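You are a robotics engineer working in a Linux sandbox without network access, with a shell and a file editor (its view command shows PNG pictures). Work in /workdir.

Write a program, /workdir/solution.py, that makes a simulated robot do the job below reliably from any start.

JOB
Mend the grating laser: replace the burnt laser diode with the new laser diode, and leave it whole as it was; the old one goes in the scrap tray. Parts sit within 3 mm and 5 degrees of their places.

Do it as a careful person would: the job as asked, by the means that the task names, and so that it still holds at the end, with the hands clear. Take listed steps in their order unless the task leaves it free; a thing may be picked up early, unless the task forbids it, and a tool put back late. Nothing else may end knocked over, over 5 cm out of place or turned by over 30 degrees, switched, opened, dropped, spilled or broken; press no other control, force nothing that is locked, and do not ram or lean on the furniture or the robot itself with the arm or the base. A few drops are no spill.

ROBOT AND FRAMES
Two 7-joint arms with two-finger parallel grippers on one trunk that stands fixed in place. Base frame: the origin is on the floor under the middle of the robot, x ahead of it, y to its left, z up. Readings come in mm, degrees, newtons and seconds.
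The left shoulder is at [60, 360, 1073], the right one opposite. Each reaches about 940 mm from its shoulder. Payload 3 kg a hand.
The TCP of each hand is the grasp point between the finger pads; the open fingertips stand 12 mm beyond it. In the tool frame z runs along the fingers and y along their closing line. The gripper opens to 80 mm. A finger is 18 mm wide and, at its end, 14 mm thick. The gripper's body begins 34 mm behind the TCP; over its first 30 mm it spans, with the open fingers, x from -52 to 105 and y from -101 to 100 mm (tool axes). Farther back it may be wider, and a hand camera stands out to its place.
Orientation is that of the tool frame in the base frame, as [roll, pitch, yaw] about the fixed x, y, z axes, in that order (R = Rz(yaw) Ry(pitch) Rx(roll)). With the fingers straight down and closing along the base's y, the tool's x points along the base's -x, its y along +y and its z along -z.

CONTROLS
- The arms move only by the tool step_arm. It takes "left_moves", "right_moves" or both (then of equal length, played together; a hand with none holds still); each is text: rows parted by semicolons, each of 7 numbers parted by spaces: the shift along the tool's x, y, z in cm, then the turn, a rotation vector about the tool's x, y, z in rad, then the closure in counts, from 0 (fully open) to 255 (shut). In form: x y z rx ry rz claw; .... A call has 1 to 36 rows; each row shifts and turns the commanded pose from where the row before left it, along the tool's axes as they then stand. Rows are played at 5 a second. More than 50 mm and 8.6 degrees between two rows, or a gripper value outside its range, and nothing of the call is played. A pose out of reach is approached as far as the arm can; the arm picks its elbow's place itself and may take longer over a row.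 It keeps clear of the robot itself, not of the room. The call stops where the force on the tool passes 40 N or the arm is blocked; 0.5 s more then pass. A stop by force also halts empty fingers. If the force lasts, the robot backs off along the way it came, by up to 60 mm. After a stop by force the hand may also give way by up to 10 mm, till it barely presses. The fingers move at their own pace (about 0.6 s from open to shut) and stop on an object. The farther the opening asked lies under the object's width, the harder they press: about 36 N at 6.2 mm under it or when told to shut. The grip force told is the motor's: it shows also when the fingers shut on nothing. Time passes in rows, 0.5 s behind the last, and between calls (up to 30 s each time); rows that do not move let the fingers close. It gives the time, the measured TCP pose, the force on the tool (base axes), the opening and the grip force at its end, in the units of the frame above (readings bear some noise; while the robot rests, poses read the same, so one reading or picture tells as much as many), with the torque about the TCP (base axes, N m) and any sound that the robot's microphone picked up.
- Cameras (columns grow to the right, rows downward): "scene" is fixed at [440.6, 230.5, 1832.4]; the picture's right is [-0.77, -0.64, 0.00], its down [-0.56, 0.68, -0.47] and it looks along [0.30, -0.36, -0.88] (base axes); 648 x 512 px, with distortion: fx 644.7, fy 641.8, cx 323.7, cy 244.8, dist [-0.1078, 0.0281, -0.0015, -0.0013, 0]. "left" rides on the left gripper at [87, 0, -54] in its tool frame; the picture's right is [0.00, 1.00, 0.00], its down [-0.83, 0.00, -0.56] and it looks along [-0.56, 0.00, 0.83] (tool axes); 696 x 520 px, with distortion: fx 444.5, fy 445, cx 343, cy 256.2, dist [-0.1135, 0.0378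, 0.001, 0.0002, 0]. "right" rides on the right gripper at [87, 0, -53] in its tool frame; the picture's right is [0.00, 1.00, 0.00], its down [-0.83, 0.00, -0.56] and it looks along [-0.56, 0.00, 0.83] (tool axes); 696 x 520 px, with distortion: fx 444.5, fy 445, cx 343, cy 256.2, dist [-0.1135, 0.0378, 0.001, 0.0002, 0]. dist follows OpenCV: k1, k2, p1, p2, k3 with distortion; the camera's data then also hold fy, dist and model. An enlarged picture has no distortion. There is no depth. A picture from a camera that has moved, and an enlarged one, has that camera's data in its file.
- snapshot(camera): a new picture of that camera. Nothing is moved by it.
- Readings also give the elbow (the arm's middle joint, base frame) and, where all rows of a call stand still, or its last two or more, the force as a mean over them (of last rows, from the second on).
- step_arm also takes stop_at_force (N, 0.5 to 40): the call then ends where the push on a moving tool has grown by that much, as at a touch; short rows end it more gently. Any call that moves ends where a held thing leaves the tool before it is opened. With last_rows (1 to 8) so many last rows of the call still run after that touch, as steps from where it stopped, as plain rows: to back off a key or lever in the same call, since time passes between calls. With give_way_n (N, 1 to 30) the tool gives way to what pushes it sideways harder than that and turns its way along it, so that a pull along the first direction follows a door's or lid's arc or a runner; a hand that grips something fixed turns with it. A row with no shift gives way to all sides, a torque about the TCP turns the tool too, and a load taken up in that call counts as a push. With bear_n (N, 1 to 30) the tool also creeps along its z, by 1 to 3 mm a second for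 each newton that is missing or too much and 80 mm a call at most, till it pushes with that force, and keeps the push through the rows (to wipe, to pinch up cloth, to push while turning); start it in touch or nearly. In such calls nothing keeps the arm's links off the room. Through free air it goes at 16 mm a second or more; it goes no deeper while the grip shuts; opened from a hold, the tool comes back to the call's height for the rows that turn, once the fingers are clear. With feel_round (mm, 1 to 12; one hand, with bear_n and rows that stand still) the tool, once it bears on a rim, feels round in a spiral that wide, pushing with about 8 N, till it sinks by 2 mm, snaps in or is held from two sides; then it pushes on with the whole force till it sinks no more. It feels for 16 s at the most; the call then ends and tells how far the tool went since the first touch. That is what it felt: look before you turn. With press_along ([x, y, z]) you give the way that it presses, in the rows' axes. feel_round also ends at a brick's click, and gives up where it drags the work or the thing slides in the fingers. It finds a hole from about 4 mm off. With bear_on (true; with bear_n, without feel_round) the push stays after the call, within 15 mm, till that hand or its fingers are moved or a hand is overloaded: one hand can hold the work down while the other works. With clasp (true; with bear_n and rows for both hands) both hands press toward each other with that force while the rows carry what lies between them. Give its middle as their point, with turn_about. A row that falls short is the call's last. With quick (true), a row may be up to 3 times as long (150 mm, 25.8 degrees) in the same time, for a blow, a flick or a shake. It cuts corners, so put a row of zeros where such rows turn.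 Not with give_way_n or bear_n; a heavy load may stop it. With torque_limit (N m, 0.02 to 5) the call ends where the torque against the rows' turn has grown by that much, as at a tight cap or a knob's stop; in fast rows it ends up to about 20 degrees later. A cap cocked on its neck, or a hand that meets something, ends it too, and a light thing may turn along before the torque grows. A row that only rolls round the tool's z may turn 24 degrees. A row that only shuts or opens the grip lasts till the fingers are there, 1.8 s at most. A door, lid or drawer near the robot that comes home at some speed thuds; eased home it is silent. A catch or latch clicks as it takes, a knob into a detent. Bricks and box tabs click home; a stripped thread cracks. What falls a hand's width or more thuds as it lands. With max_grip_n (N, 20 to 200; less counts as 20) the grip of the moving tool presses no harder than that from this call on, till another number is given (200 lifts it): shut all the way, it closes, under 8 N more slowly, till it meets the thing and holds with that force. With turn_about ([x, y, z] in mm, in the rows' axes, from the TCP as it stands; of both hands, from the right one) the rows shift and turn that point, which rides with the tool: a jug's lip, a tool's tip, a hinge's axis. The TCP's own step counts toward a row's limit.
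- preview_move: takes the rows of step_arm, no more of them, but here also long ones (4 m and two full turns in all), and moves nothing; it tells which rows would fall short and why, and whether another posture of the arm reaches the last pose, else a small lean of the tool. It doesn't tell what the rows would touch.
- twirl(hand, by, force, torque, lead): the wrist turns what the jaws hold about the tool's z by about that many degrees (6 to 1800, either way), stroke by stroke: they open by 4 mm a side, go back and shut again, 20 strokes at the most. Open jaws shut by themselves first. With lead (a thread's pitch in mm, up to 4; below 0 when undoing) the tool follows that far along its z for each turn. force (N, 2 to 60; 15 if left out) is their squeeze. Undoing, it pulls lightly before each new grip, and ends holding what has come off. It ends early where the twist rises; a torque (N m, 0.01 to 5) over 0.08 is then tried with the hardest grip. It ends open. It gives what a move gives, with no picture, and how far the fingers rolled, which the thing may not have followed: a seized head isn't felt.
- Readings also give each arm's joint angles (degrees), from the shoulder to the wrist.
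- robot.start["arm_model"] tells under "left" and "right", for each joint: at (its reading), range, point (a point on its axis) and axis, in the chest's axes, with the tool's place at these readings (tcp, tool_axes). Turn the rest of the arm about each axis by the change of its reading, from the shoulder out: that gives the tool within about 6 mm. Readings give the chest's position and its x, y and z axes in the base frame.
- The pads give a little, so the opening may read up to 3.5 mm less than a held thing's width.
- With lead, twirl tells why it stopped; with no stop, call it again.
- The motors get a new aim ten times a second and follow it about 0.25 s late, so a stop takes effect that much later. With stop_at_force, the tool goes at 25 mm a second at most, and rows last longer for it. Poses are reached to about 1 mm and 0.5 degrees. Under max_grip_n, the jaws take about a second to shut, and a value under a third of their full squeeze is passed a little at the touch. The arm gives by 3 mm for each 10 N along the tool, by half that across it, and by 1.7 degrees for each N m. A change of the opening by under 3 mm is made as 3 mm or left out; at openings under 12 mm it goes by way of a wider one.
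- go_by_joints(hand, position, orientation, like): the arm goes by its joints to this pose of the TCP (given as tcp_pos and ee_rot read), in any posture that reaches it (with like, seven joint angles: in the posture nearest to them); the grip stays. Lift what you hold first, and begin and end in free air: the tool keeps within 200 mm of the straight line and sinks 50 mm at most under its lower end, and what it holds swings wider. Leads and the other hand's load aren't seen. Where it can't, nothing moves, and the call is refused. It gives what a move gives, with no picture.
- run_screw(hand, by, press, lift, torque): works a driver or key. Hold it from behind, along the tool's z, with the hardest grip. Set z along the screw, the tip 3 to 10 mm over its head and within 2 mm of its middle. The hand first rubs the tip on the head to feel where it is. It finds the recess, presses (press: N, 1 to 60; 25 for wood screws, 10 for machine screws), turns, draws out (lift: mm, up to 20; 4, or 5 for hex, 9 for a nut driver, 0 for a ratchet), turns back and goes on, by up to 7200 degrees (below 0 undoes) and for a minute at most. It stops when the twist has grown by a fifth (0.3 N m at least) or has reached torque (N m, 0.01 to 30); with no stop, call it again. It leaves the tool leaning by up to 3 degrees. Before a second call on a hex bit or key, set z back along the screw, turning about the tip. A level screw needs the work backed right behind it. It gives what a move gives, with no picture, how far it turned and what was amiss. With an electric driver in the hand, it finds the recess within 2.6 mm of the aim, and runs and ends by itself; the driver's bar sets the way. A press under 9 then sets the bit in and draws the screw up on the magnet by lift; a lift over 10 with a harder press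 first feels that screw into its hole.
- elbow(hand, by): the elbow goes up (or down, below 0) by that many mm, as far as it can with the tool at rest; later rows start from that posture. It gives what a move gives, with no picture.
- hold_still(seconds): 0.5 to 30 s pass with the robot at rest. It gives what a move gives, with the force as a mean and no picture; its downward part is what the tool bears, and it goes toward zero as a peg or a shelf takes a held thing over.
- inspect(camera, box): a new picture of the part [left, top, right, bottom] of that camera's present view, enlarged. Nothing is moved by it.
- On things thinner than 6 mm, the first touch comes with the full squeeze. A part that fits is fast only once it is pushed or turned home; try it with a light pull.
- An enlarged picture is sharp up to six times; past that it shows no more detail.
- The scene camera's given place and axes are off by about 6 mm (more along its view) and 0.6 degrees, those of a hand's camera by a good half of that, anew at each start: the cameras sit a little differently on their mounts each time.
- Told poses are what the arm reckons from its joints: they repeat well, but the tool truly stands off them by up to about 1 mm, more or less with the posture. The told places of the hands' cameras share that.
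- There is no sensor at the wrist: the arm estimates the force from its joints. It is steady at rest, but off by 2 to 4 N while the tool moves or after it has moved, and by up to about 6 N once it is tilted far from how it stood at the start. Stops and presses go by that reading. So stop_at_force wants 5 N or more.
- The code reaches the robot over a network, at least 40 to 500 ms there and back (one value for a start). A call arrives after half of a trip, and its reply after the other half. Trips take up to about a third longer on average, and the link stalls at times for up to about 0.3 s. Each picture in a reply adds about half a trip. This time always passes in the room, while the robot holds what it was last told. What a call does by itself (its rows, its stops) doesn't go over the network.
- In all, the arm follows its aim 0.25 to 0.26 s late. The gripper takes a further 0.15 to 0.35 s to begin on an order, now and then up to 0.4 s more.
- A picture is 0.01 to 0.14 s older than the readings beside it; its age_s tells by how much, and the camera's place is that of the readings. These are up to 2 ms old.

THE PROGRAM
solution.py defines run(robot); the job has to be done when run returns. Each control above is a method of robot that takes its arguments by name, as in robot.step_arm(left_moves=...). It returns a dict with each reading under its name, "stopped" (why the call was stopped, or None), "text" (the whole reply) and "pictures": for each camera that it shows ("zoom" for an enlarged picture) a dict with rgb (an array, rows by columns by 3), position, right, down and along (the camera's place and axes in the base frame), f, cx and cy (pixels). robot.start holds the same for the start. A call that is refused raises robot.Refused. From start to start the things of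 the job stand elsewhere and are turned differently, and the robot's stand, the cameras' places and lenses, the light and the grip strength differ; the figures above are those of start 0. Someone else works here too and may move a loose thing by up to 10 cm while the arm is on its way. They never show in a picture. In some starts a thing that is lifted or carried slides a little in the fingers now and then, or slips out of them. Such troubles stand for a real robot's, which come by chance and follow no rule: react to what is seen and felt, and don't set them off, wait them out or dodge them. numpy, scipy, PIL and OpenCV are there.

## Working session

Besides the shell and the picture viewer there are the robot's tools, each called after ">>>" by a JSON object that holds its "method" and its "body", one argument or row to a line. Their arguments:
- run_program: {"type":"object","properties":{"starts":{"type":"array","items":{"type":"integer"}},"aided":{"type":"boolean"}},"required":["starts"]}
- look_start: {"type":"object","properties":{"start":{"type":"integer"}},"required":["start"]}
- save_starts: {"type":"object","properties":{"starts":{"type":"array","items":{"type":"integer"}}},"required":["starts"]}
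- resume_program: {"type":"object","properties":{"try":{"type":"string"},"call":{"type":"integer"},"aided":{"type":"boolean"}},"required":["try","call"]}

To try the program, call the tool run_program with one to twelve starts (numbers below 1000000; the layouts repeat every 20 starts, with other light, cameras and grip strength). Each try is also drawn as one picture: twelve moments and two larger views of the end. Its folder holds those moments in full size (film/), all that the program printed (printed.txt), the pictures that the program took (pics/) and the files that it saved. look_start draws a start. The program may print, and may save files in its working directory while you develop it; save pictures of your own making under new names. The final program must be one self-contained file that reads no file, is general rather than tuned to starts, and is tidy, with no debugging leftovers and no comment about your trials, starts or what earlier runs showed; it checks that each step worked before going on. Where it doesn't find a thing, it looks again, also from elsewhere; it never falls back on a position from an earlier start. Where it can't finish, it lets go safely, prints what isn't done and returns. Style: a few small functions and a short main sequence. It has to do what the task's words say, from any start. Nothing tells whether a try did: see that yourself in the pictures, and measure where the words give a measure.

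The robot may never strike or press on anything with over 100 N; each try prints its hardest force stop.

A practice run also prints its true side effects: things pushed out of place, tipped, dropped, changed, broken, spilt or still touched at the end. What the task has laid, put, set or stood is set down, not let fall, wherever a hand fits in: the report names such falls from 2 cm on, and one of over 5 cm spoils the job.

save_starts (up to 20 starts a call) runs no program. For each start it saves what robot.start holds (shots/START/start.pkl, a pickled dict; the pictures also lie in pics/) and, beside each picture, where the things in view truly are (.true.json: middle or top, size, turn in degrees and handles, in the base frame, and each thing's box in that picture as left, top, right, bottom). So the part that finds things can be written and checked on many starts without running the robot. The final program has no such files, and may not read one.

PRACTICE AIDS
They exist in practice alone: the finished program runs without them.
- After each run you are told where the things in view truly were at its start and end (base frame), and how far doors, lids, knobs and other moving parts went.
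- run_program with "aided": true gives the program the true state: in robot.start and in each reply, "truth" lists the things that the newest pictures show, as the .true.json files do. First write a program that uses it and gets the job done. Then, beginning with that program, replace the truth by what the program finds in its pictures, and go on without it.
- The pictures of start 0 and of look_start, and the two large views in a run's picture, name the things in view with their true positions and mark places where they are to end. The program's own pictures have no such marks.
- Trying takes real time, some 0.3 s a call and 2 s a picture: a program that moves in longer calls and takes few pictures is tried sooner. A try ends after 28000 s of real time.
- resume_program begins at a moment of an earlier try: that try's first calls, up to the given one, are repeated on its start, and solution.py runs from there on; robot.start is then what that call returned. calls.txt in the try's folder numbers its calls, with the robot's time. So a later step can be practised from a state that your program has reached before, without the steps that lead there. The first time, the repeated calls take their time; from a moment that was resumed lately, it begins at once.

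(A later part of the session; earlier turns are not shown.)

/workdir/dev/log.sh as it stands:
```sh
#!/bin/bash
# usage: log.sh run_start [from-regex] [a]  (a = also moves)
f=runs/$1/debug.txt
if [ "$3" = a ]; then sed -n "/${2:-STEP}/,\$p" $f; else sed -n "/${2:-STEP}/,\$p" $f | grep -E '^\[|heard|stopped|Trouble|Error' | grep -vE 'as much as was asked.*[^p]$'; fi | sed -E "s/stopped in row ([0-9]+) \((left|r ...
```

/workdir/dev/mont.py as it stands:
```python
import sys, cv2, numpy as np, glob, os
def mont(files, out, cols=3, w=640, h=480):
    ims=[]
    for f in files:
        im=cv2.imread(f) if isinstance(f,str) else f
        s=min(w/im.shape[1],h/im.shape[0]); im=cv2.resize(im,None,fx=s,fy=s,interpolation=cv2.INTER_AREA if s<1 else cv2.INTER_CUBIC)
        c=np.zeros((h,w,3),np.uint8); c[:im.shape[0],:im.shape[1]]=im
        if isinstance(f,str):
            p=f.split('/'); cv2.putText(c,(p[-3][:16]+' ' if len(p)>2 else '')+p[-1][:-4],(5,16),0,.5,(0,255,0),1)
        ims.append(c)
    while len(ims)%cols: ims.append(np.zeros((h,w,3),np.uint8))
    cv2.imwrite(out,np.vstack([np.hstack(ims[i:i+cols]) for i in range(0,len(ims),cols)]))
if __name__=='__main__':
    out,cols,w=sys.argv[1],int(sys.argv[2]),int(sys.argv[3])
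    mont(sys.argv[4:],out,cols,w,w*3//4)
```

```bash
cd /workdir; cat src/e_*.py; cat dev/debug.py
```

```text
# ---------------------------------------------------------------- grips and places

def grip_on(rest, tips, opening, cost):
    """The grip (pose, opening, cost) that a hand gets on a thing at `rest` with its fingertips at `tips`."""
    return inv(on_tips(np.array(tips, float), opening)) @ rest, opening, cost


HOOD_GRIPS = [grip_on(np.eye(4), (0, 0, 60, yaw, lean, 0), 32, abs(lean) / 20)
              for yaw, lean in product((0, 180), (-40, -30, -15, 0, 15, 25, 32))]
# Slanted grips serve both a lying and an upright diode; flat ones take a lying diode by its sides or its ends.
SLANTED_GRIPS = [grip_on(LYING, (5, 0, 1.5, 0, -lean, 0), 25, abs(lean - 46) / 4) for lean in (40, 46, 52)]
FLAT_GRIPS = [grip_on(LYING, (x, 0, 1.5 - abs(tilt) / 8, yaw, lean, tilt), 25, abs(x) / 3 + abs(lean) / 20 + abs(tilt) / 3)
              for x, yaw, lean, tilt in product((0, -7, 7, -12, 12), (0, 180), (-45, -30, -15, 0, 15, 26), (0, -8, 8))]
FLAT_GRIPS += [grip_on(LYING, (-5, y, z, yaw, lean, 0), 44, 2 + abs(y) / 3 + z / 2 + abs(lean) / 20)
               for y, z, yaw, lean in product((0, -5, 5), (1.5, 4.5), (90, 270), (-45, -35, -27, -20, -12, 0, 15, 26))]
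HOLD_SPOTS = [(-57, 0), (-54, -25), (-6, -31), (8, -23), (4, 26)]  # on the plate, in the laser's frame


def hood_spots(bench):
    x, y = bench.laser.pose[:2, 3]
    spots = bench.bare_spots(x + np.arange(-45, 16, 15), y + np.outer((-1, 1), (210, 230, 250)).ravel(), (55, 75), 6)
    return [(T @ pose(yaw=heading(bench.hood.pose) + yaw), cost + abs(yaw) / 20) for T, cost in spots for yaw in (0, -25, 25)]


def diode_spots(bench):
    """Bare places beside the tray."""
    x, y = bench.tray.pose[:2, 3]
    spots = bench.bare_spots(x + np.arange(-45, 16, 20), y + np.arange(-240, 241, 30), (35, 35), 10)
    return [place for T, cost in spots for place in all_round(T @ LYING, cost)]


def regrip_spots(bench):
    """Those of the bare places from which the new diode can be taken in a slanted grip."""
    grip, opening, _ = SLANTED_GRIPS[1]
    around = [(arm, bench.obstacles(arm, bench.new)) for arm in bench.arms]
    rated = [(T, max(bench.best(arm, [(T, cost)], grip, opening, points)[0] for arm, points in around))
             for T, cost in diode_spots(bench)]
    return [(T, max(0, 8 - ease)) for T, ease in rated if ease > 2]


def tray_spots(bench):
    return [place for x, (pitch, z) in product((0, -12, 12), ((90, 8), (65, 14)))
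            for place in all_round(bench.tray.pose @ pose((x, 0, TRAY_FLOOR + z), 0, pitch), (90 - pitch) / 6)]


def socket_spots(bench):
    return all_round(bench.laser.pose @ SOCKET)


def hold_spots(bench, arm):
    """Poses in which this hand's shut fingertips can press on the laser's plate."""
    points, places = bench.scenery(), []
    for (x, y), yaw, lean in product(HOLD_SPOTS, range(0, 360, 10), (-55, 30, 43)):
        T = bench.laser.pose @ on_tips(np.array([x, y, PLATE, yaw, lean, 0.]), 0)
        towards = (bench.burnt.pose - T)[:2, 3]
        ease = bench.best(arm, [(T, 0)], np.eye(4), 0, points)[0]
        if ease > 3:
            places.append((T, (abs(y) + max(x, 0)) / 12 + 8 - .5 * ease - 4 * T[:2, 2] @ towards / norm(towards)))
    return sorted(places, key=lambda place: place[1])[:40]


def best_hold(bench, puller, station, places):
    """The (ease, station) at which the other hand keeps clear of one that pulls from this station."""
    swept = np.vstack([hand_points(tool(raised(station, z)), 22) for z in (-12, 0, 15, 30)])
    return bench.best(bench.other(puller), places, np.eye(4), 0, swept)[:2]


# ---------------------------------------------------------------- handling

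def approach(bench, thing, *wishes):
    """Bring a hand over the thing as last seen from close by; None where no grip suits."""
    arm = None
    for _ in range(5):
        way = bench.plan(thing, *wishes)
        if not way or (way[0] is arm and near(arm.T, tool(raised(way[3], 60)), 16, 20)):
            return way
        arm, _, _, station = way
        bench.make_way(arm)
        bench.travel(arm, raised(station, 60), 80)
        if not bench.look_round(arm, thing):
            break
    bench.tried.append((arm, station))
    raise Trouble(f'the {thing.name} is not where it was seen')


def take(bench, thing, grips, goals, least=-9, aid=None):
    """Close a hand on the thing in a grip that suits one of the goals; give the arm, or None."""
    way = approach(bench, thing, grips, goals, least, aid)
    if not way:
        return None
    arm, grip, opening, station = way
    arm.set_opening(opening)
    arm.move(raised(station, 45), raised(station, 24))
    short = arm.touch(station)
    if short < 3.5:
        arm.set_opening(0)
    note('take', thing.name, f'short {short:.1f} width {arm.width}') #D
    if short >= 3.5 or not 10 < arm.width < opening - 4:
        bench.tried.append((arm, station))
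        arm.release()
        raise Trouble(f'the fingers missed the {thing.name}')
    arm.load, arm.grip = thing, pose((station - arm.station)[:3] @ arm.T[:3, :3] * (1, 0, 1)) @ grip
    return arm


def carry(bench, arm, goals, above):
    """Bring the load over the easiest goal, see how it sits in the hand, and give that goal."""
    for _ in range(3):
        grip = arm.grip
        ease, station, goal = bench.best(arm, goals, grip, arm.width + 9, bench.obstacles(arm), arm.load)
        note('carry', arm.load.name, f'{ease:.1f}', station) #D
        if goal is None:
            raise Trouble(f'there is no room to put the {arm.load.name}')
        bench.travel(arm, raised(station, above))
        arm.measure_grip()
        if near(grip, arm.grip, 8, 6):
            return goal
    raise Trouble(f'the {arm.load.name} keeps sliding in the fingers')


def carry_to(bench, arm, target, goals_of, above):
    """Carry the load over a goal on the target, and give that goal as seen from there."""
    for _ in range(3):
        before, goal = target.pose, carry(bench, arm, goals_of(bench), above)
        if not (bench.look(arm, target) or bench.look(bench.other(arm), target)):
            break
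        if near(before, target.pose, 10, 10):
            return target.pose @ inv(before) @ goal
    raise Trouble(f'the {target.name} is not where it was')


def lay(arm, goal):
    """Set the load down on the goal beneath it and let go."""
    station = arm.station_of(goal @ inv(arm.grip))
    arm.move(raised(station, 22))
    short = arm.touch(raised(station, -10), 6) - 10
    note('lay', arm.load.name, f'short {short:.1f}') #D
    if abs(short) > 7:
        raise Trouble(f'the {arm.load.name} finds no footing there')
    arm.release()


def pull_out(bench, arm):
    """Draw the diode out of its socket while the other hand holds the laser down."""
    helper, station = bench.other(arm), arm.station
    ease, hold = best_hold(bench, arm, station, hold_spots(bench, helper))
    if hold is None:
        raise Trouble('there is no room to hold the laser down')
    above = raised(hold, 12)
    behind = above - np.append(50 * tool(hold)[:3, 2], [0, 0, 0])
    bench.travel(helper, behind, 0)
    try:
        bumped = helper.follow([above], 4, stop_at_force=9)['stopped']
        short = 99 if bumped else helper.touch(raised(hold, -10)) - 10
        note('hold', helper.side, f'{ease:.1f}', hold, f'short {short:.1f}') #D
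        if not -5 < short < 6:
            bench.tried.append((arm, station))
            raise Trouble('the fingertips missed the laser')
        helper.press(26, bear_on=True)
        try:
            arm.lift(30, 2.5)
            if arm.force > 13:
                arm.follow([station], 2.5)
                raise Trouble('the burnt diode sits fast')
        finally:
            helper.press(2)
    finally:
        helper.move(*([] if helper.station[2] > above[2] else [above]), behind, step=8)
        bench.make_way(arm)


def sink(arm, seat, above, rim):
    """Lower the load into its seat, feeling for it where it stops higher than `rim`; give the seat's station."""
    station = arm.station_of(seat @ inv(arm.grip))
    arm.move(raised(station, above))
    short = arm.touch(raised(station, -6), 6) - 6
    note('sink', arm.load.name, f'short {short:.1f}', arm.station - station) #D
    if rim < short < 13:
        arm.press(10, feel_round=4)
        note('felt', arm.station - station) #D
    return station


def push_home(bench, arm, station):
    """Push the diode down until it snaps in."""
    if arm.station[2] - station[2] < 13:
        arm.press(28)
    if arm.station[2] - station[2] < 8 and not arm.snapped:
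        arm.touch(raised(arm.station, -30), 34)
    bench.snapped |= arm.snapped
    note('pushed', arm.snapped, arm.station - station) #D
    if not arm.snapped and abs(arm.station[2] - station[2]) > 4:
        raise Trouble('the new diode does not go in')


def regroup(bench):
    """Set down whatever is held, unless it sits fast, and go back to the lookouts."""
    for arm in bench.arms:
        if arm.load and not arm.follow([raised(arm.station, 20)], 2, stop_at_force=7)['stopped']:
            try:
                bench.make_way(arm)
                lay(arm, carry(bench, arm, hood_spots(bench) if arm.load is bench.hood else diode_spots(bench), 30))
            except Trouble:
                if arm.load:
                    arm.touch(raised(arm.station, bench.height - arm.station[2]), 6)
        if arm.load:
            arm.release()
    bench.park()


# ---------------------------------------------------------------- the job

def survey(bench):
    """finding the laser and the scrap tray"""
    for arm in bench.arms:
        bench.park(arm)
        if not arm.calibrate():
            bench.make_way(arm)
            bench.travel(arm, bench.post(arm, 'overhead'), 80)
            arm.calibrate()
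    bench.search(bench.hood)
    bench.laser.pose = level(bench.hood.pose) @ inv(COVER)
    bench.centre = bench.laser.pose[:3, 3] - (50, 0, 0)
    cells = bench.centre + grid(range(-300, 300, 6), range(-500, 500, 6), [12])
    for arm in bench.arms:
        bench.park(arm)
        pic = arm.picture()
        smooth = cv2.GaussianBlur(pic.tone, (0, 0), 1.5)
        bench.views.append((pic, norm(cv2.morphologyEx(smooth, cv2.MORPH_GRADIENT, np.ones((3, 3))), axis=2)))
        bench.clutter = np.vstack([bench.clutter, cells[pic.at(pic.mask('blue'), cells) > 0] + (0, 0, 12)])
        for thing in (bench.tray, bench.holder, bench.new):
            if thing.pose is None:
                bench.look(arm, thing, pic)
    if bench.tray.pose is None:
        bench.search(bench.tray)


def open_laser(bench):
    """taking the hood off"""
    hood, laser = bench.hood, bench.laser
    if bench.seat is not None:
        bench.search(hood)
    if near(hood.pose, laser.pose, 150):
        arm = take(bench, hood, HOOD_GRIPS, hood_spots(bench))
        if not arm:
            raise Trouble('the hood is out of reach')
        arm.measure_grip()
        if bench.seat is None:
            bench.seat = level(arm.T @ arm.grip)
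            laser.pose = bench.seat @ inv(COVER)
        arm.lift(12, 3)
        arm.lift(48)
        lay(arm, carry(bench, arm, hood_spots(bench), 30))
    bench.watcher = bench.search(laser)
    seat = inv(laser.pose) @ bench.seat
    bench.seat = seat if near(seat, COVER, 10, 4) else COVER
    bench.burnt.pose = laser.pose @ SOCKET
    note('seat', show(seat)) #D


def in_tray(bench, diode):
    return (np.abs(apply(inv(bench.tray.pose), diode.pose[:3, 3])) < (42, 32, 24)).all()


def in_socket(bench, diode):
    return diode.pose is not None and upright(diode.pose) and near(diode.pose, bench.laser.pose @ SOCKET, 13)


def find_with_laser(bench, diode):
    """Look for the laser and for a diode, which goes along with it while in the socket."""
    riding = in_socket(bench, diode)
    arm = bench.search(bench.laser)
    if riding:
        diode.pose = bench.laser.pose @ SOCKET
    bench.search(diode, [arm, bench.other(arm)])


def take_burnt_diode(bench):
    if not in_socket(bench, bench.burnt):
        return take(bench, bench.burnt, FLAT_GRIPS, tray_spots(bench))
    places = {arm: hold_spots(bench, bench.other(arm)) for arm in bench.arms}
    arm = take(bench, bench.burnt, SLANTED_GRIPS, tray_spots(bench), -9,
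               lambda arm, station: best_hold(bench, arm, station, places[arm])[0])
    if arm:
        pull_out(bench, arm)
    return arm


def scrap_burnt_diode(bench):
    """putting the burnt diode in the scrap tray"""
    diode, tray = bench.burnt, bench.tray
    bench.search(tray)
    find_with_laser(bench, diode)
    if in_tray(bench, diode):
        return
    arm = take_burnt_diode(bench)
    if not arm:
        raise Trouble('the burnt diode is out of reach')
    lay(arm, carry_to(bench, arm, tray, tray_spots, 40))
    if not (bench.look(arm, tray) and bench.look(arm, diode) and in_tray(bench, diode)):
        raise Trouble('the burnt diode is not seen in the tray')


def take_new_diode(bench):
    """Take the new diode in a slanted grip, laying it on a better place first where need be."""
    arm = take(bench, bench.new, SLANTED_GRIPS, socket_spots(bench), 4)
    if arm:
        return arm
    spots = regrip_spots(bench)
    arm = take(bench, bench.new, FLAT_GRIPS, spots)
    if arm:
        arm.lift(20)
        lay(arm, carry(bench, arm, spots, 30))
        return take(bench, bench.new, SLANTED_GRIPS, socket_spots(bench))


def seated(bench):
    offset = apply(inv(bench.laser.pose @ SOCKET), bench.new.pose[:3, 3])
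    note('seated', offset) #D
    return in_socket(bench, bench.new) and offset[2] < (4 if bench.snapped else 2)


def fit_new_diode(bench):
    """fitting the new diode"""
    diode, laser = bench.new, bench.laser
    find_with_laser(bench, diode)
    if seated(bench):
        return
    arm = take_new_diode(bench)
    if not arm:
        raise Trouble('the new diode is out of reach')
    arm.snapped = False
    if in_socket(bench, diode):
        push_home(bench, arm, raised(arm.station, (laser.pose @ SOCKET - diode.pose)[2, 3]))
    else:
        arm.lift(20)
        push_home(bench, arm, sink(arm, carry_to(bench, arm, laser, socket_spots, 45), 16, 7.5))
    arm.release()
    if not (bench.look_round(arm, diode) and seated(bench)):
        raise Trouble('the new diode is not home')


def close_laser(bench):
    """putting the hood back"""
    hood, laser = bench.hood, bench.laser
    bench.search(hood)
    if not near(hood.pose, laser.pose, 100):
        bench.search(laser, [bench.watcher] + bench.arms)
    seat = laser.pose @ bench.seat
    arm = take(bench, hood, HOOD_GRIPS, [(seat, 0)])
    if not arm:
        raise Trouble('the hood is out of reach')
    arm.lift(20)
    station = sink(arm, carry(bench, arm, [(seat, 0)], 62), 58, 2)
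    if abs(arm.station[2] - station[2]) > 2.5:
        raise Trouble('the hood does not go down')
    arm.release()
    if not bench.look(arm, hood):
        bench.search(hood)
    note('closed', show(inv(seat) @ hood.pose)) #D
    if not near(hood.pose, seat, 5, 3):
        raise Trouble('the hood sits askew')


def persist(robot, bench, step):
    """Do a step, beginning it anew from a fresh look after each mishap."""
    for attempt in range(6):
        try:
            if attempt:
                regroup(bench)
            note('STEP', step.__name__, attempt) #D
            step(bench)
            return True
        except (Trouble, robot.Refused) as trouble:
            note('TROUBLE', trouble) #D
            print(f'{step.__name__}: {trouble}'[:150])
    return False


def run(robot):
    bench = Bench(robot)
    steps = [survey, open_laser, scrap_burnt_diode, fit_new_diode, close_laser]
    while steps and persist(robot, bench, steps[0]):
        steps.pop(0)
    persist(robot, bench, regroup)
    print('Not done: ' + ', '.join(step.__doc__ for step in steps) if steps else 'The laser is mended.')


# ================= dev only
import pickle, traceback, time
np.set_printoptions(precision=1, suppress=True, linewidth=220)
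_LOG, _TRUTH, _SHOTS, _N = [], {}, [], [0]
_out = open('debug.txt', 'w')
_NAMES = {'hood': 'laser hood', 'laser': 'grating laser', 'scrap tray': 'scrap tray', 'diode holder': 'diode holder', 'new diode': 'new laser diode', 'burnt diode': 'burnt laser diode'}
def show(T):
    return f'{T[:3, 3]} yaw {np.degrees(np.arctan2(-T[0, 1], T[1, 1])):.1f} z {np.round(T[:3, 2], 3).tolist()}'
def note(*a, shot=None):
    extra = ''
    if shot:
        pic, thing, T = shot
        t = _TRUTH.get(_NAMES[thing.name])
        if t and T is not None:
            mid = {'hood': [0, 0, 38.5], 'laser': [0, 0, 25], 'scrap tray': [0, 0, 11], 'diode holder': [0, 0, 9]}.get(thing.name, [0, 0, -5])
            extra = f'  ERR {apply(T, mid) - t["centre"]} tyaw {t["yaw"]} tilt {t["tilt"]}'
        im = np.clip(pic.rgb[:, :, ::-1] * 1.2, 0, 255).astype(np.uint8).copy()
        if T is not None:
            for c, own, n in outline(pic, thing.model, T):
                for q in pic.project(apply(T, own)): cv2.circle(im, tuple(np.round(q).astype(int)), 1, (0, 255, 0), -1)
        name = f'shot{len(_SHOTS):03d}'
        cv2.putText(im, ' '.join(map(str, a))[:44], (5, 510), 0, .8, (255, 255, 0), 2)
        cv2.imwrite(name + '.jpg', im); extra += ' ' + name
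        _SHOTS.append(dict(call=_N[0], data=pic.data, white=pic.white, offset=pic.offset, name=thing.name, T=T, truth=t, note=str(a)))
    print(f'[{_N[0]}]', *a, extra, file=_out, flush=True)
_init = Picture.__init__
def _keep(self, data, white=None, offset=(0, 0, 0)):
    _init(self, data, white, offset); self.data, self.offset = data, offset
Picture.__init__ = _keep
class _Spy:
    def __init__(s, robot): s.robot, s.start, s.Refused = robot, robot.start, robot.Refused
    def __getattr__(s, name):
        def call(**k):
            r = getattr(s.robot, name)(**k); _N[0] += 1
            for x in r.get('truth') or []: _TRUTH[x['name']] = x
            if name == 'step_arm':
                h = 'left' if 'left_moves' in k else 'right'
                more = [x for x in r['text'].split('\n') if x.startswith('heard')]
                print(f'    <{_N[0]}> {h[0]} t {r["t"]} n {k[h + "_moves"].count(";") + 1}', np.array(r[h + '_tcp_pos']), np.array(r[h + '_ee_rot']), 'F', np.array(r[h + '_force']), 'w', r[h + '_grip_width'], 'J', np.round(r[h + '_joint angles']).astype(int),
                      {a: b for a, b in k.items() if 'moves' not in a and a != 'press_along'} or '', r['stopped'] or '', *more, file=_out, flush=True)
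            if name == 'preview_move' and 'every row is in reach' not in r['text']: note('PREVIEW', r['text'][:400])
            return r
        return call
_run = run
def run(robot):
    try: _run(_Spy(robot))
    except Exception as e:
        print(traceback.format_exc(), file=_out, flush=True); print('CRASH', repr(e)[:200])
    finally: pickle.dump(_SHOTS, open('shots.pkl', 'wb'))
```

```bash
cd /workdir; W=200 dev/log.sh 014_start17 'STEP fit_new' | head -120
```

```text
[86] STEP fit_new_diode 0 
[92] look right laser 0.94 0.90 [756.6 -10.1 869.1] yaw -99.0 ERR [3.6 3.9 -0.9] ty -99.0 s26
[94] look right new diode 0.65 0.96 [570.5 41.6 879.1] yaw -66.8 z [0.394, -0.919, 0.0] ERR [1.5 2.2 1.1] ty 23.0 tilt 90 s27
[94] seated [8.1 -191.9 -48.8] 
[96] way new diode right 11.8 [570.5 41.6 884.6 113.2 -0. 0. ] 25 588 
[100] look right new diode 0.88 1.00 [570.9 37.2 878.1] yaw -66.9 z [0.392, -0.92, 0.0] ERR [1.9 -2.2 0.1] ty 23.0 tilt 90 s28
[101] look right diode holder 0.31 0.36 [497.9 120.9 872.8] yaw 39.7 ERR [-111.1 53.9 2.8] ty -92.0 s29
[102] look right diode holder 0.26 0.32 [465.2 90.6 873.4] yaw 41.7 ERR [-143.8 23.6 3.4] ty -92.0 s30
[102] look right diode holder NOT SEEN 0.5 s31
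[102] look right scrap tray 1.00 1.00 [592.4 -37.3 870.2] yaw 89.8 ERR [1.4 -2.3 0.2] ty -90.0 s32
[103] way new diode right 12.0 [570.9 37.2 883.6 113.1 -0. 0. ] 25 495 
[106] take new diode short 16.8 width 24.8 
[108] TROUBLE the fingers missed the new diode 
[110] STEP fit_new_diode 1 
[112] look right laser 0.94 0.92 [755.5 -11.1 870. ] yaw -99.0 ERR [2.5 2.9 0. ] ty -99.0 s33
[114] look right new diode 0.62 0.93 [571.6 42.6 878. ] yaw -66.1 z [0.406, -0.914, 0.0] ERR [1.6 3.2 0. ] ty 24.0 tilt 90 s34
[114] seated [5.7 -190.1 -50.7] 
[117] way new diode right 11.1 [571.6 42.6 885.4 113.9 15. -0. ] 25 879 
[120] look right new diode 0.94 0.99 [571.5 37.7 877.5] yaw -66.1 z [0.405, -0.914, 0.0] ERR [1.4 -1.8 -0.5] ty 24.0 tilt 90 s35
[121] look right diode holder 0.34 0.27 [622.9 335.8 874.5] yaw 7.5 ERR [10.9 267.8 4.5] ty -92.0 s36
[122] look right diode holder 0.26 0.24 [618.8 342.3 873.7] yaw 0.2 ERR [6.8 274.3 3.7] ty -92.0 s37
[123] look right diode holder 0.25 0.23 [618.8 341.3 873.1] yaw 20.0 ERR [6.8 273.3 3.1] ty -92.0 s38
[123] look right diode holder NOT SEEN 0.5 s39
[123] look right scrap tray 0.96 0.96 [592.5 -37.1 869.7] yaw 89.7 ERR [1.5 -2.1 -0.3] ty -90.0 s40
[124] way new diode right 11.4 [571.5 37.7 884.9 113.9 -15. 0. ] 25 529 
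[127] look right new diode 0.85 0.97 [571.3 37.4 878.2] yaw -66.4 z [0.401, -0.916, 0.0] ERR [1.2 -2.1 0.2] ty 24.0 tilt 90 s41
[128] look right diode holder 0.29 0.22 [621.8 128.5 873. ] yaw -7.9 ERR [9.8 60.5 3. ] ty -92.0 s42
[128] look right diode holder NOT SEEN 0.5 s43
[128] look right scrap tray 0.99 0.99 [592.1 -37.4 870.6] yaw 89.9 ERR [1.1 -2.4 0.6] ty -90.0 s44
[129] way new diode right 11.4 [571.3 37.4 885.6 113.6 -15. 0. ] 25 517 
[132] take new diode short 16.8 width 25.2 
[134] TROUBLE the fingers missed the new diode 
[136] STEP fit_new_diode 2 
[138] look right laser 0.94 0.93 [754.5 -11.6 870.7] yaw -99.0 ERR [1.5 2.4 0.7] ty -99.0 s45
[140] look right new diode 0.62 0.93 [571.6 43.4 877.3] yaw -65.9 z [0.408, -0.913, 0.0] ERR [1.6 3.9 -0.7] ty 24.0 tilt 90 s46
[140] seated [4.3 -189.2 -52.1] 
[142] way new diode right 11.0 [571.6 43.4 884.7 114.1 15. 0. ] 25 851 
[145] look right new diode 0.91 1.00 [571.6 37.5 877.5] yaw -66.1 z [0.405, -0.914, 0.0] ERR [1.6 -1.9 -0.5] ty 24.0 tilt 90 s47
[146] look right diode holder 0.31 0.32 [492.4 134.5 871.7] yaw 34.7 ERR [-119.6 66.5 1.7] ty -92.0 s48
[147] look right diode holder 0.27 0.26 [623.8 346.7 872.9] yaw 7.8 ERR [11.8 278.7 2.9] ty -92.0 s49
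[147] look right diode holder NOT SEEN 0.5 s50
[147] look right scrap tray 1.00 1.00 [592.6 -37.2 869.7] yaw 89.7 ERR [1.6 -2.2 -0.3] ty -90.0 s51
[148] way new diode right 11.2 [571.6 37.5 884.9 113.9 15. 0. ] 25 522 
[151] take new diode short 15.9 width 24.8 
[153] TROUBLE the fingers missed the new diode 
[155] STEP fit_new_diode 3 
[157] look right laser 0.94 0.93 [754.3 -11.9 870.8] yaw -99.1 ERR [1.3 2.1 0.8] ty -99.0 s52
[159] look right new diode 0.62 0.93 [571.5 42.9 877.6] yaw -66.1 z [0.404, -0.915, 0.0] ERR [1.5 3.5 -0.4] ty 24.0 tilt 90 s53
[159] seated [4.8 -189.1 -51.9] 
[160] way new diode left 10.7 [571.5 42.9 883.1 -66.1 -0. 0. ] 25 900 
[164] look left new diode 1.00 0.99 [569.5 39.7 877. ] yaw -66.1 z [0.405, -0.914, 0.0] ERR [-0.6 0.2 -1. ] ty 24.0 tilt 90 s54
[165] look left diode holder 0.98 0.99 [614.7 71.6 869.5] yaw 89.2 ERR [-0.3 0.6 -0.5] ty -91.0 s55
[166] look left scrap tray 0.95 0.79 [591.3 -37.6 868.3] yaw 89.7 ERR [0.3 -2.6 -1.7] ty -90.0 s56
[167] way new diode left 7.5 [570.5 32.8 882.5 -81.1 -0. 0. ] 25 296 
[171] take new diode short 0.7 width 15.0 
[172] carry new diode 11.6 [566.9 196.3 886.9 -96. -0. 0. ] 
[175] grip new diode 0.94 [-0.1 0. 0.4] yaw 0.0 z [-0.001, -0.01, 1.0] ERR [-0.1 -0.4 -0.9] ty -11.0 tilt 91 s57
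[177] lay new diode short -3.6 
[180] way new diode left 9.0 [566.9 198.2 885.6 -95.7 -39.9 0.3] 25 5 
[184] look left new diode 0.89 0.97 [567.6 203.5 877.5] yaw -95.9 z [-0.102, -0.995, 0.0] ERR [0.1 0.4 -0.5] ty -6.0 tilt 90 s58
[185] way new diode left 8.9 [567.1 198.5 886. -95.9 -40. 0. ] 25 5 
[189] take new diode short 0.5 width 15.0 
[190] carry new diode 13.1 [756.7 26.3 934.5 -75.1 50. -0. ] 
[193] grip new diode 0.74 [-0.4 -0.1 0.4] yaw 0.0 z [0.007, 0.007, 1.0] ERR [-0.3 0.2 -1.2] ty 93.0 tilt 1 s59
[195] look left laser 0.75 0.60 [751.7 -14. 868.4] yaw -98.5 ERR [-1.3 0. -1.6] ty -99.0 s60
[197] sink new diode short 5.7 [-0. -0.5 5.7 0.2 0.2 -0.1] 
 <198> l t 382.6 n 8 [753.9 23.4 931.5] [178.6 51.2 104.3] F [-5.7 -2.2 28.4] w 15.0 J [6 42 20 91 60 32 -105] {'bear_n': 28} heard: snap
[198] pushed True [0.1 -0.6 -0.1 -0.7 0.8 0.7] 
[203] look left new diode 0.75 0.61 [756.3 16.2 927. ] yaw -77.1 ERR [-0.7 0.2 -2. ] ty 94.0 s61
[204] look left laser 0.56 0.52 [751.9 -14.2 868.3] yaw -98.4 ERR [-1.1 -0.2 -1.7] ty -99.0 s62
[204] seated [-0.7 -0.1 -0. ] 
[204] STEP close_laser 0 
[210] look right hood 0.83 0.61 [755.9 -221.6 867.9] yaw 80.9 z [-0.005, -0.002, 1.0] ERR [3.7 1.3 -2.6] ty -99.0 s63
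[212] look right laser 0.84 0.84 [755.2 -11.2 870.2] yaw -99.1 ERR [2.2 2.8 0.2] ty -99.0 s64
[212] TROUBLE the hood is out of reach 
[212] STEP close_laser 1 
[214] look right hood 0.83 0.61 [755.8 -221.6 867.9] yaw 80.9 z [-0.005, -0.001, 1.0] ERR [3.6 1.4 -2.6] ty -99.0 s65
[216] look right laser 0.87 0.82 [755.2 -11.1 870.2] yaw -99.0 ERR [2.2 2.9 0.2] ty -99.0 s66
[216] TROUBLE the hood is out of reach 
[216] STEP close_laser 2 
[218] look right hood 0.80 0.61 [756.9 -221.2 867.1] yaw 80.9 z [-0.006, -0.001, 1.0] ERR [4.6 1.8 -3.4] ty -99.0 s67
[220] look right laser 0.86 0.84 [754.4 -11.9 870.9] yaw -99.1 ERR [1.4 2.1 0.9] ty -99.0 s68
[220] TROUBLE the hood is out of reach 
[220] STEP close_laser 3 
[222] look right hood 0.77 0.60 [757.7 -220.9 866.4] yaw 80.9 z [-0.009, 0.0, 1.0] ERR [5.3 2.1 -4.1] ty -99.0 s69
[224] look right laser 0.89 0.84 [753.6 -12.6 871.7] yaw -99.2 ERR [0.6 1.4 1.7] ty -99.0 s70
[224] TROUBLE the hood is out of reach 
[224] STEP close_laser 4 
[226] look right hood 0.74 0.60 [757.3 -221. 866.7] yaw 80.9 z [-0.008, -0.0, 1.0] ERR [5. 1.9 -3.8] ty -99.0 s71
[228] look right laser 0.87 0.84 [753.9 -12.3 871.4] yaw -99.2 ERR [0.9 1.7 1.4] ty -99.0 s72
[228] TROUBLE the hood is out of reach 
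[228] STEP close_laser 5 
[230] look right hood 0.77 0.61 [755.7 -221.7 868. ] yaw 81.0 z [-0.005, -0.003, 1.0] ERR [3.5 1.2 -2.5] ty -99.0 s73
[232] look right laser 0.84 0.85 [753.6 -12.5 871.6] yaw -99.2 ERR [0.6 1.5 1.6] ty -99.0 s74
[232] TROUBLE the hood is out of reach 
[232] STEP regroup 0 
```

```bash
cd /workdir; W=200 dev/log.sh 014_start13 'STEP survey' | head -90; cat dev/offplan.py
```

```text
[0] STEP survey 0 
[3] pads right 0.91 [-1.2 -4. 4.7] 
[4] pads left 0.89 [8.1 0.4 -3.7] 
[6] look right hood 0.87 0.79 [760.8 71.2 894.1] yaw 90.4 z [-0.007, -0.005, 1.0] ERR [0.5 0. 0.6] ty -90.0 s00
[10] look right scrap tray 0.85 0.76 [637. 53. 868.] yaw -174.1 ERR [2. 4. -2.] ty -174.0 s01
[10] look right diode holder NOT SEEN 0.5 s02
[11] look right new diode 0.65 1.00 [612.7 123.3 877.5] yaw -126.7 z [-0.597, -0.802, 0.0] ERR [0.7 3.3 -0.5] ty -37.0 tilt 90 s03
[13] look left diode holder 0.87 0.95 [583.5 150.9 869.9] yaw 109.4 ERR [0.5 -0.1 -0.1] ty -70.0 s04
[13] STEP open_laser 0 
[16] way hood right 9.1 [760.2 70.8 969.1 90.6 32.3 -0.5] 32 7 
[19] look right hood 0.87 0.87 [761.2 72.2 892.9] yaw 90.3 z [-0.0, 0.006, 1.0] ERR [1.2 1.4 -0.6] ty -90.0 s05
[22] way hood right 8.6 [761.2 72.6 967.9 90.3 31.6 -0. ] 32 7 
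[26] take hood short -0.4 width 14.0 
[27] grip hood 0.40 [-2. -0.3 0.8] yaw 0.2 z [-0.012, 0.004, 1.0] ERR [2. -1.1 0.2] ty -90.0 s06
[29] carry hood 12.4 [761.3 -176.6 943.8 89.9 31.3 0.3] 
[31] grip hood 0.45 [-0.2 -0.1 0.1] yaw 0.0 z [0.005, 0.0, 1.0] ERR [1.8 -1.1 -0.4] ty -90.0 tilt 1 s07
[33] lay hood short 0.1 
[38] look right laser NOT SEEN 0.36 s08
[39] look right laser 0.87 0.81 [762.7 73.4 869.9] yaw -90.0 ERR [1.7 2.4 -0.1] ty -90.0 s09
[39] seat [3.3 -1.4 23.8] yaw -179.5 
[39] STEP scrap_burnt_diode 0 
[41] look right scrap tray 0.86 0.79 [638. 53.8 866.9] yaw -173.9 ERR [3. 4.8 -3.1] ty -174.0 s10
[43] look right laser 0.87 0.79 [762.9 73.5 869.8] yaw -90.0 ERR [1.9 2.5 -0.2] ty -90.0 s11
[45] look right burnt diode 0.60 0.70 [763.8 104.5 927.8] yaw -89.8 ERR [2.8 3.5 -1.2] ty -90.0 s12
[48] way burnt diode left 3.8 [762. 112.6 932.8 -77.8 44. 0. ] 25 83 
[52] look left burnt diode 0.70 0.62 [760.6 102.1 927.8] yaw -90.0 ERR [-0.4 1.1 -1.2] ty -90.0 s13
[53] look left laser 0.61 0.55 [760.9 71.6 868.8] yaw -89.8 ERR [-0.1 0.6 -1.2] ty -90.0 s14
[55] way burnt diode left 5.3 [760.6 110.4 932.8 -90. 44. 0. ] 25 86 
[59] take burnt diode short 0.7 width 15.0 
[63] hold right 5.9 [737.9 63.5 913.7 100.2 30. 0. ] short 1.7 
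 <65> l t 106.2 n 15 [761.3 111.1 963.3] [-179.7 44.2 90.2] F [1.4 0.6 -1.5] w 15.0 J [24 40 -17 83 62 66 -110] heard: pop
[70] carry burnt diode 6.4 [637. 52.5 895.1 -125.9 -21. 0. ] 
[73] grip burnt diode 0.83 [0.7 0.2 0.9] yaw 0.0 z [-0.008, -0.007, 1.0] ERR [-0.2 -0.5 -0.2] ty -126.0 tilt 65 s15
[75] look left scrap tray 0.58 0.59 [630.8 47.2 868.4] yaw -173.9 ERR [-4.2 -1.8 -1.6] ty -174.0 s16
[77] lay burnt diode short -0.9 
[81] look left scrap tray 0.80 0.69 [634.7 48.2 869.1] yaw -173.9 ERR [-0.3 -0.8 -0.9] ty -174.0 s17
[83] look left burnt diode 0.72 0.64 [628.1 45. 883. ] yaw -125.5 z [-0.581, -0.814, 0.0] ERR [0. 0.1 1. ] ty -36.0 tilt 90 s18
[83] STEP fit_new_diode 0 
[89] look right laser 0.97 0.86 [762.8 73.7 869.4] yaw -89.9 ERR [1.8 2.7 -0.6] ty -90.0 s19
[91] look right new diode 0.65 0.99 [612.9 123.8 876.7] yaw -126.6 z [-0.597, -0.803, 0.0] ERR [0.9 3.9 -1.3] ty -37.0 tilt 90 s20
[91] seated [-20.4 -149.8 -51.4] 
[91] TROUBLE the new diode is out of reach 
[91] STEP fit_new_diode 1 
[93] look right laser 0.95 0.87 [762.8 73.8 869.4] yaw -89.9 ERR [1.8 2.8 -0.6] ty -90.0 s21
[95] look right new diode 0.65 0.99 [613. 123.9 876.6] yaw -126.6 z [-0.597, -0.803, 0.0] ERR [1. 3.9 -1.4] ty -37.0 tilt 90 s22
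[95] seated [-20.5 -149.7 -51.5] 
[95] TROUBLE the new diode is out of reach 
[95] STEP fit_new_diode 2 
[97] look right laser 0.97 0.87 [763. 73.9 869.2] yaw -89.9 ERR [2. 2.9 -0.8] ty -90.0 s23
[99] look right new diode 0.65 0.99 [613. 124. 876.5] yaw -126.7 z [-0.597, -0.802, 0.0] ERR [1. 4. -1.5] ty -37.0 tilt 90 s24
[99] seated [-20.4 -149.8 -51.4] 
[99] TROUBLE the new diode is out of reach 
[99] STEP fit_new_diode 3 
[101] look right laser 0.97 0.87 [762.9 73.9 869.3] yaw -89.9 ERR [1.9 2.9 -0.7] ty -90.0 s25
[103] look right new diode 0.65 0.99 [612.7 123.4 877.1] yaw -126.7 z [-0.597, -0.802, 0.0] ERR [0.7 3.4 -0.9] ty -37.0 tilt 90 s26
[103] seated [-19.9 -150.1 -50.9] 
[103] TROUBLE the new diode is out of reach 
[103] STEP fit_new_diode 4 
[105] look right laser 0.95 0.86 [763.3 74.2 869. ] yaw -89.8 ERR [2.3 3.2 -1. ] ty -90.0 s27
[107] look right new diode 0.65 0.99 [612.8 123.6 876.9] yaw -126.7 z [-0.597, -0.802, 0.0] ERR [0.8 3.6 -1.1] ty -37.0 tilt 90 s28
[107] seated [-19.9 -150.3 -50.7] 
[107] TROUBLE the new diode is out of reach 
[107] STEP fit_new_diode 5 
[109] look right laser 0.95 0.88 [763. 74. 869.2] yaw -89.8 ERR [2. 3. -0.8] ty -90.0 s29
[111] look right new diode 0.65 0.99 [612.9 123.7 876.8] yaw -126.7 z [-0.597, -0.802, 0.0] ERR [0.8 3.7 -1.2] ty -37.0 tilt 90 s30
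[111] seated [-20.1 -150.1 -51.1] 
[111] TROUBLE the new diode is out of reach 
[111] STEP regroup 0 
exec(open('/workdir/dev/vis.py').read())
np.set_printoptions(precision=0)
VERB[0]=False
def place(arm,st,w=80):
    arm.station=np.array(st,float); arm.T=tool(st); arm.width=w
def setup(st):
    rb=Fake(st); b=Bench(rb); Tr=truth(st); P=lambda n,z:pose([*Tr[n]['centre'][:2],z],Tr[n]['yaw']) if n in Tr else None
    b.laser.pose=P('grating laser',870); b.hood.pose=b.laser.pose@pose((0,0,24)); b.tray.pose=P('scrap tray',870); b.holder.pose=P('diode holder',870)
    b.centre=b.laser.pose[:3,3]-(50,0,0)
    for a in b.arms: place(a,b.post(a,'lookout'))
    ly=b.laser.pose[1,3]
    b.roughness=lambda T,r: 0.02 if T[1,3]<ly-100 else .3
    if 'ball driver' in Tr:
        b.clutter=apply(P('ball driver',870),shell([[(-85,-15),(-11,11),(20,24)]]))
    return b,Tr
LAST={}
def note(*a,shot=None): LAST[a[0]]=a
def desc(w): return 'NONE' if not w else f'{w[0].side[0]} e{LAST["way"][3]} y{w[3][3]:.0f} l{w[3][4]:.0f} t{w[3][5]:.0f} o{w[2]}'
def check(b,D,tag):
    t=time.time()
    spots=hood_spots(b); w=b.plan(b.hood,HOOD_GRIPS,spots,-9); out=f'{tag:2} hood {desc(w)}'
    b.hood.pose=b.best(w[0],spots,w[1],30,b.obstacles(w[0],b.hood),b.hood)[2] if w else spots[0][0]
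    b.burnt.pose=b.laser.pose@SOCKET
    places={arm:hold_spots(b,b.other(arm)) for arm in b.arms}
    w=b.plan(b.burnt,SLANTED_GRIPS,tray_spots(b),-9,lambda arm,st: best_hold(b,arm,st,places[arm])[0])
    if w:
        e,h=best_hold(b,w[0],w[3],places[w[0]])
        pts=np.vstack([hand_points(tool(raised(w[3],z)),15) for z in range(-12,31,6)])
        out+=f' | burnt {desc(w)} hold e{e:.1f} y{h[3]:.0f} l{h[4]:.0f} {apply(inv(b.laser.pose),h[:3])[:2]} gap {gap(tool(h),np.vstack([HAND,fingers(0)]),pts):.0f} {time.time()-t:.0f}s'
    else: out+=f' | NO PULL {[len(p) for p in places.values()]}'
    b.burnt.pose=None
    for T in D:
        b.new.pose=T; w=b.plan(b.new,SLANTED_GRIPS,socket_spots(b),4)
        if w: out+=f' | direct {desc(w)}'
        else:
            sp=regrip_spots(b); w=b.plan(b.new,FLAT_GRIPS,sp,-9); out+=f' | stage {desc(w)}'
    print(out,f'{time.time()-t:.0f}s',flush=True)
if __name__=='__main__':
  for st in map(int,sys.argv[1:]) if sys.argv[1:] else range(20):
    b,Tr=setup(st); d=Tr['new laser diode']
    D=[pose([*d['centre'][:2],870],d['yaw']+e)@LYING@pose((0,0,5)) for e in (90,-90)]; b.new.pose=D[0]
    check(b,D,st)
```

```bash
cd /workdir; python3 dev/mont.py /tmp/m.png 3 560 runs/014_start13/shot004.jpg runs/014_start13/shot020.jpg runs/014_start13/shot002.jpg runs/014_start17/shot029.jpg runs/014_start17/shot031.jpg runs/014_start17/shot055.jpg; W=200 dev/log.sh 014_start17 'STEP survey' | head -22
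```

```text
[0] STEP survey 0 
[3] pads right 0.91 [0.4 -0.8 5.7] 
[4] pads left 0.92 [2.7 0.7 -4.5] 
[6] look right hood 0.85 0.72 [750.6 -15.6 896.7] yaw 81.2 z [-0.004, -0.006, 1.0] ERR [-0.6 -1.8 3.2] ty -99.0 s00
[10] look right scrap tray 0.74 0.66 [592.6 -32. 870.1] yaw 89.8 ERR [1.6 3. 0.1] ty -90.0 s01
[11] look right diode holder 0.25 0.17 [697.6 419.8 873.4] yaw 43.3 ERR [88.6 352.8 3.4] ty -92.0 s02
[11] look right diode holder NOT SEEN 0.5 s03
[12] look right new diode 0.65 0.95 [570.4 40.5 879.8] yaw -66.8 z [0.393, -0.919, 0.0] ERR [1.4 1.1 1.8] ty 23.0 tilt 90 s04
[14] look left diode holder 0.32 0.14 [606.9 -611.6 872.9] yaw 89.0 ERR [-2.1 -678.6 2.9] ty -92.0 s05
[15] look left diode holder 0.25 0.43 [466.1 -248.3 872.4] yaw 89.7 ERR [-142.9 -315.3 2.4] ty -92.0 s06
[15] look left diode holder NOT SEEN 0.5 s07
[15] STEP open_laser 0 
[16] way hood right 11.3 [750.3 -16. 970.6 81.2 15.4 -0.2] 32 8 
[19] look right hood 0.93 0.93 [753.1 -15.3 892.4] yaw 81.3 z [0.002, 0.004, 1.0] ERR [2.2 -1.2 -1.1] ty -99.0 s08
[20] way hood right 11.7 [753.2 -15. 966.4 81.2 14.7 0.1] 32 8 
[24] take hood short 0.0 width 13.9 
[25] grip hood 0.63 [-1.2 -0.4 -0.1] yaw -0.0 z [-0.002, -0.004, 1.0] ERR [2.6 -2.5 -2.1] ty -99.0 s09
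[27] carry hood 12.5 [753. -225.3 946.9 81.4 14.9 -0.3] 
[29] grip hood 0.69 [-0.4 0. 0. ] yaw 0.1 z [-0.002, 0.004, 1.0] ERR [1.7 -2.8 -1.5] ty -99.0 tilt 1 s10
[31] lay hood short -3.8 
[36] look right laser NOT SEEN 0.36 s11
[37] look right laser 0.84 0.86 [753.8 -12.4 871.7] yaw -99.1 ERR [1.8 1.6 1.7] ty -99.0 s12
```

View /tmp/m.png

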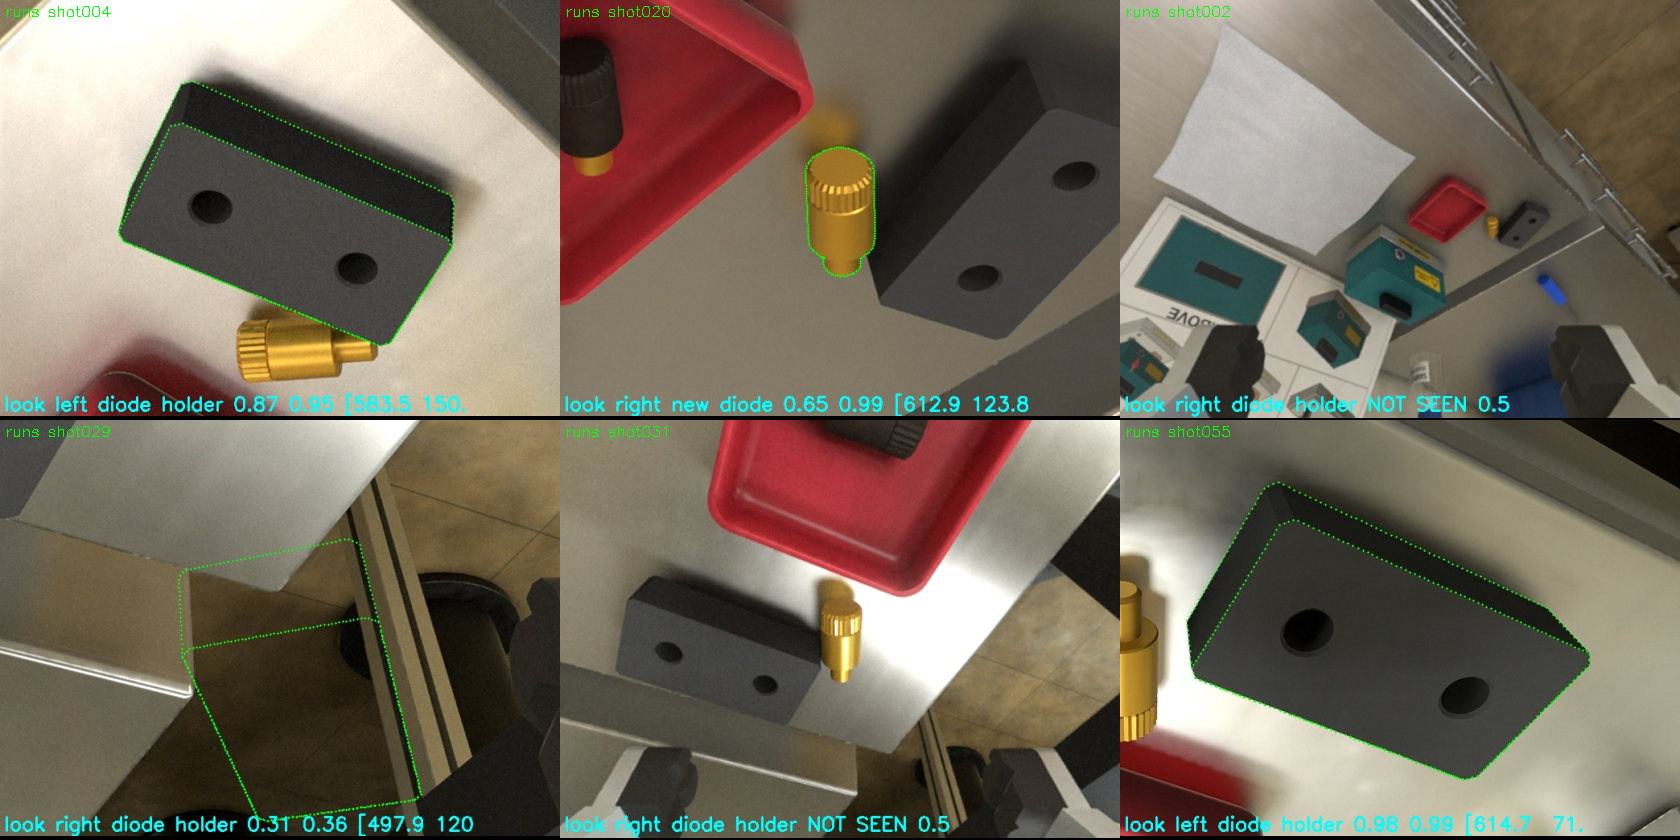

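```bash
cd /workdir; cat dev/vis.py dev/shotset.py; ls runs | head -80 | tr '\n' ' '
```

```text
import sys, pickle, glob, json, time
for _f in sorted(glob.glob('/workdir/src/[a-e]_*.py')): exec(open(_f).read())
sys.path.insert(0,'/workdir/dev')
from mont import mont
np.set_printoptions(precision=2,suppress=True,linewidth=200)
def draw(pic,model,T,crop=None,up=1,gain=1.3,reach=3,im=None):
    if im is None:
        im=np.clip(pic.rgb[:,:,::-1]*gain,0,255).astype(np.uint8).copy()
        im=cv2.resize(im,None,fx=up,fy=up,interpolation=cv2.INTER_CUBIC)
    f=lambda q:tuple(np.round((q+.5)*up-.5).astype(int))
    allp=[]
    for c,own,n in outline(pic,model,T):
        for q in pic.project(apply(T,own)): cv2.circle(im,f(q),1,(0,255,0),-1); allp.append(f(q))
    if reach:
      for row in match(pic,model,T,reach)[0]: cv2.circle(im,f(row[3:5]),1,(255,0,255),-1)
    if crop and allp:
        a=np.maximum(np.min(allp,0)-crop,0); b=np.max(allp,0)+crop; im=im[a[1]:b[1],a[0]:b[0]]
    return im
def thing(r,name):
    for x in r['truth']:
        if x['name']==name: return x
class Fake:
    def __init__(s,st): s.start=pickle.load(open(f'/workdir/shots/{st}/start.pkl','rb'))
    def snapshot(s,camera): return s.start
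    def preview_move(s,**k): return {'text':'every row is in reach'}
def truth(st):
    T={}
    for c in ('left','right','scene'):
        for x in json.load(open(f'/workdir/shots/{st}/pics/000_{c}.true.json'))['things']: T[x['name']]=x
    return T
def yaw_of(T): return np.degrees(np.arctan2(T[1,0],T[0,0]))
def show(T): return f'{T[:3, 3]} yaw {np.degrees(np.arctan2(-T[0, 1], T[1, 1])):.1f} z {np.round(T[:3, 2], 3).tolist()}'
VERB=[True]
def note(*a,shot=None):
    if VERB[0]: print('    ',*a)
exec(open('/workdir/dev/vis.py').read())
np.set_printoptions(precision=1)
MID={'hood': [0, 0, 38.5], 'laser': [0, 0, 25], 'scrap tray': [0, 0, 11], 'diode holder': [0, 0, 9]}
def things(): return {t.name:t for t in (make_hood(),make_laser(),make_tray(),make_holder(),make_diode('burnt diode','black'),make_diode('new diode','brass'))}
def shots(pat='01[1-9]*'):
    for f in sorted(glob.glob(f'/workdir/runs/{pat}/shots.pkl')):
        for i,s in enumerate(pickle.load(open(f,'rb'))):
            s['id']=f.split('/')[-2].replace('start','')+f':{i}'
            yield s
def pic_of(s): return Picture(s['data'],s['white'],s['offset'])
def err(s,T): return apply(T,MID.get(s['name'],[0,0,-5]))-s['truth']['centre']
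002_start0 003_start0 004_start0 005_start1 006_start1 007_start12 007_start2 007_start5 007_start6 008_start12 009_start2 009_start3 009_start4 010_start14 010_start5 011_start14 011_start18 011_start5 012_start5 013_start13 013_start14 013_start17 013_start18 013_start5 013_start7 014_start13 014_start14 014_start17 014_start5 
```

```bash
cd /workdir; ls runs/014_start17/pics | head -20; ls runs/014_start17/pics | wc -l; cat runs/014_start17/pics/$(ls runs/014_start17/pics | grep json | grep -v true | sed -n 5p) | head -c 900; echo; ls runs/014_start17
```

```text
000_left.json
000_left.png
000_right.json
000_right.png
000_scene.json
000_scene.png
004_right.json
004_right.png
005_left.json
005_left.png
006_right.json
006_right.png
007_zoom.json
007_zoom.png
011_right.json
011_right.png
012_zoom.json
012_zoom.png
013_zoom.json
013_zoom.png
220
{"position": [421.4, 293.8, 1240.3], "right": [0.6718, 0.7407, 0.0031], "down": [0.5465, -0.4986, 0.6727], "along": [0.4999, -0.4502, -0.7398], "f": 444.5, "cx": 343.0, "cy": 256.2, "fy": 445.0, "dist": [-0.1135, 0.0378, 0.001, 0.0002, 0], "model": "radial", "age_s": 0.029}
calls.txt
debug.txt
film
film.png
pics
printed.txt
shot000.jpg
shot001.jpg
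shot002.jpg
shot003.jpg
shot004.jpg
shot005.jpg
shot006.jpg
shot007.jpg
shot008.jpg
shot009.jpg
shot010.jpg
shot011.jpg
shot012.jpg
shot013.jpg
shot014.jpg
shot015.jpg
shot016.jpg
shot017.jpg
shot018.jpg
shot019.jpg
shot020.jpg
shot021.jpg
shot022.jpg
shot023.jpg
shot024.jpg
shot025.jpg
shot026.jpg
shot027.jpg
shot028.jpg
shot029.jpg
shot030.jpg
shot031.jpg
shot032.jpg
shot033.jpg
shot034.jpg
shot035.jpg
shot036.jpg
shot037.jpg
shot038.jpg
shot039.jpg
shot040.jpg
shot041.jpg
shot042.jpg
shot043.jpg
shot044.jpg
shot045.jpg
shot046.jpg
shot047.jpg
shot048.jpg
shot049.jpg
shot050.jpg
shot051.jpg
shot052.jpg
shot053.jpg
shot054.jpg
shot055.jpg
shot056.jpg
shot057.jpg
shot058.jpg
shot059.jpg
shot060.jpg
shot061.jpg
shot062.jpg
shot063.jpg
shot064.jpg
shot065.jpg
shot066.jpg
shot067.jpg
shot068.jpg
shot069.jpg
shot070.jpg
shot071.jpg
shot072.jpg
shot073.jpg
shot074.jpg
shots.pkl
solution.py
```

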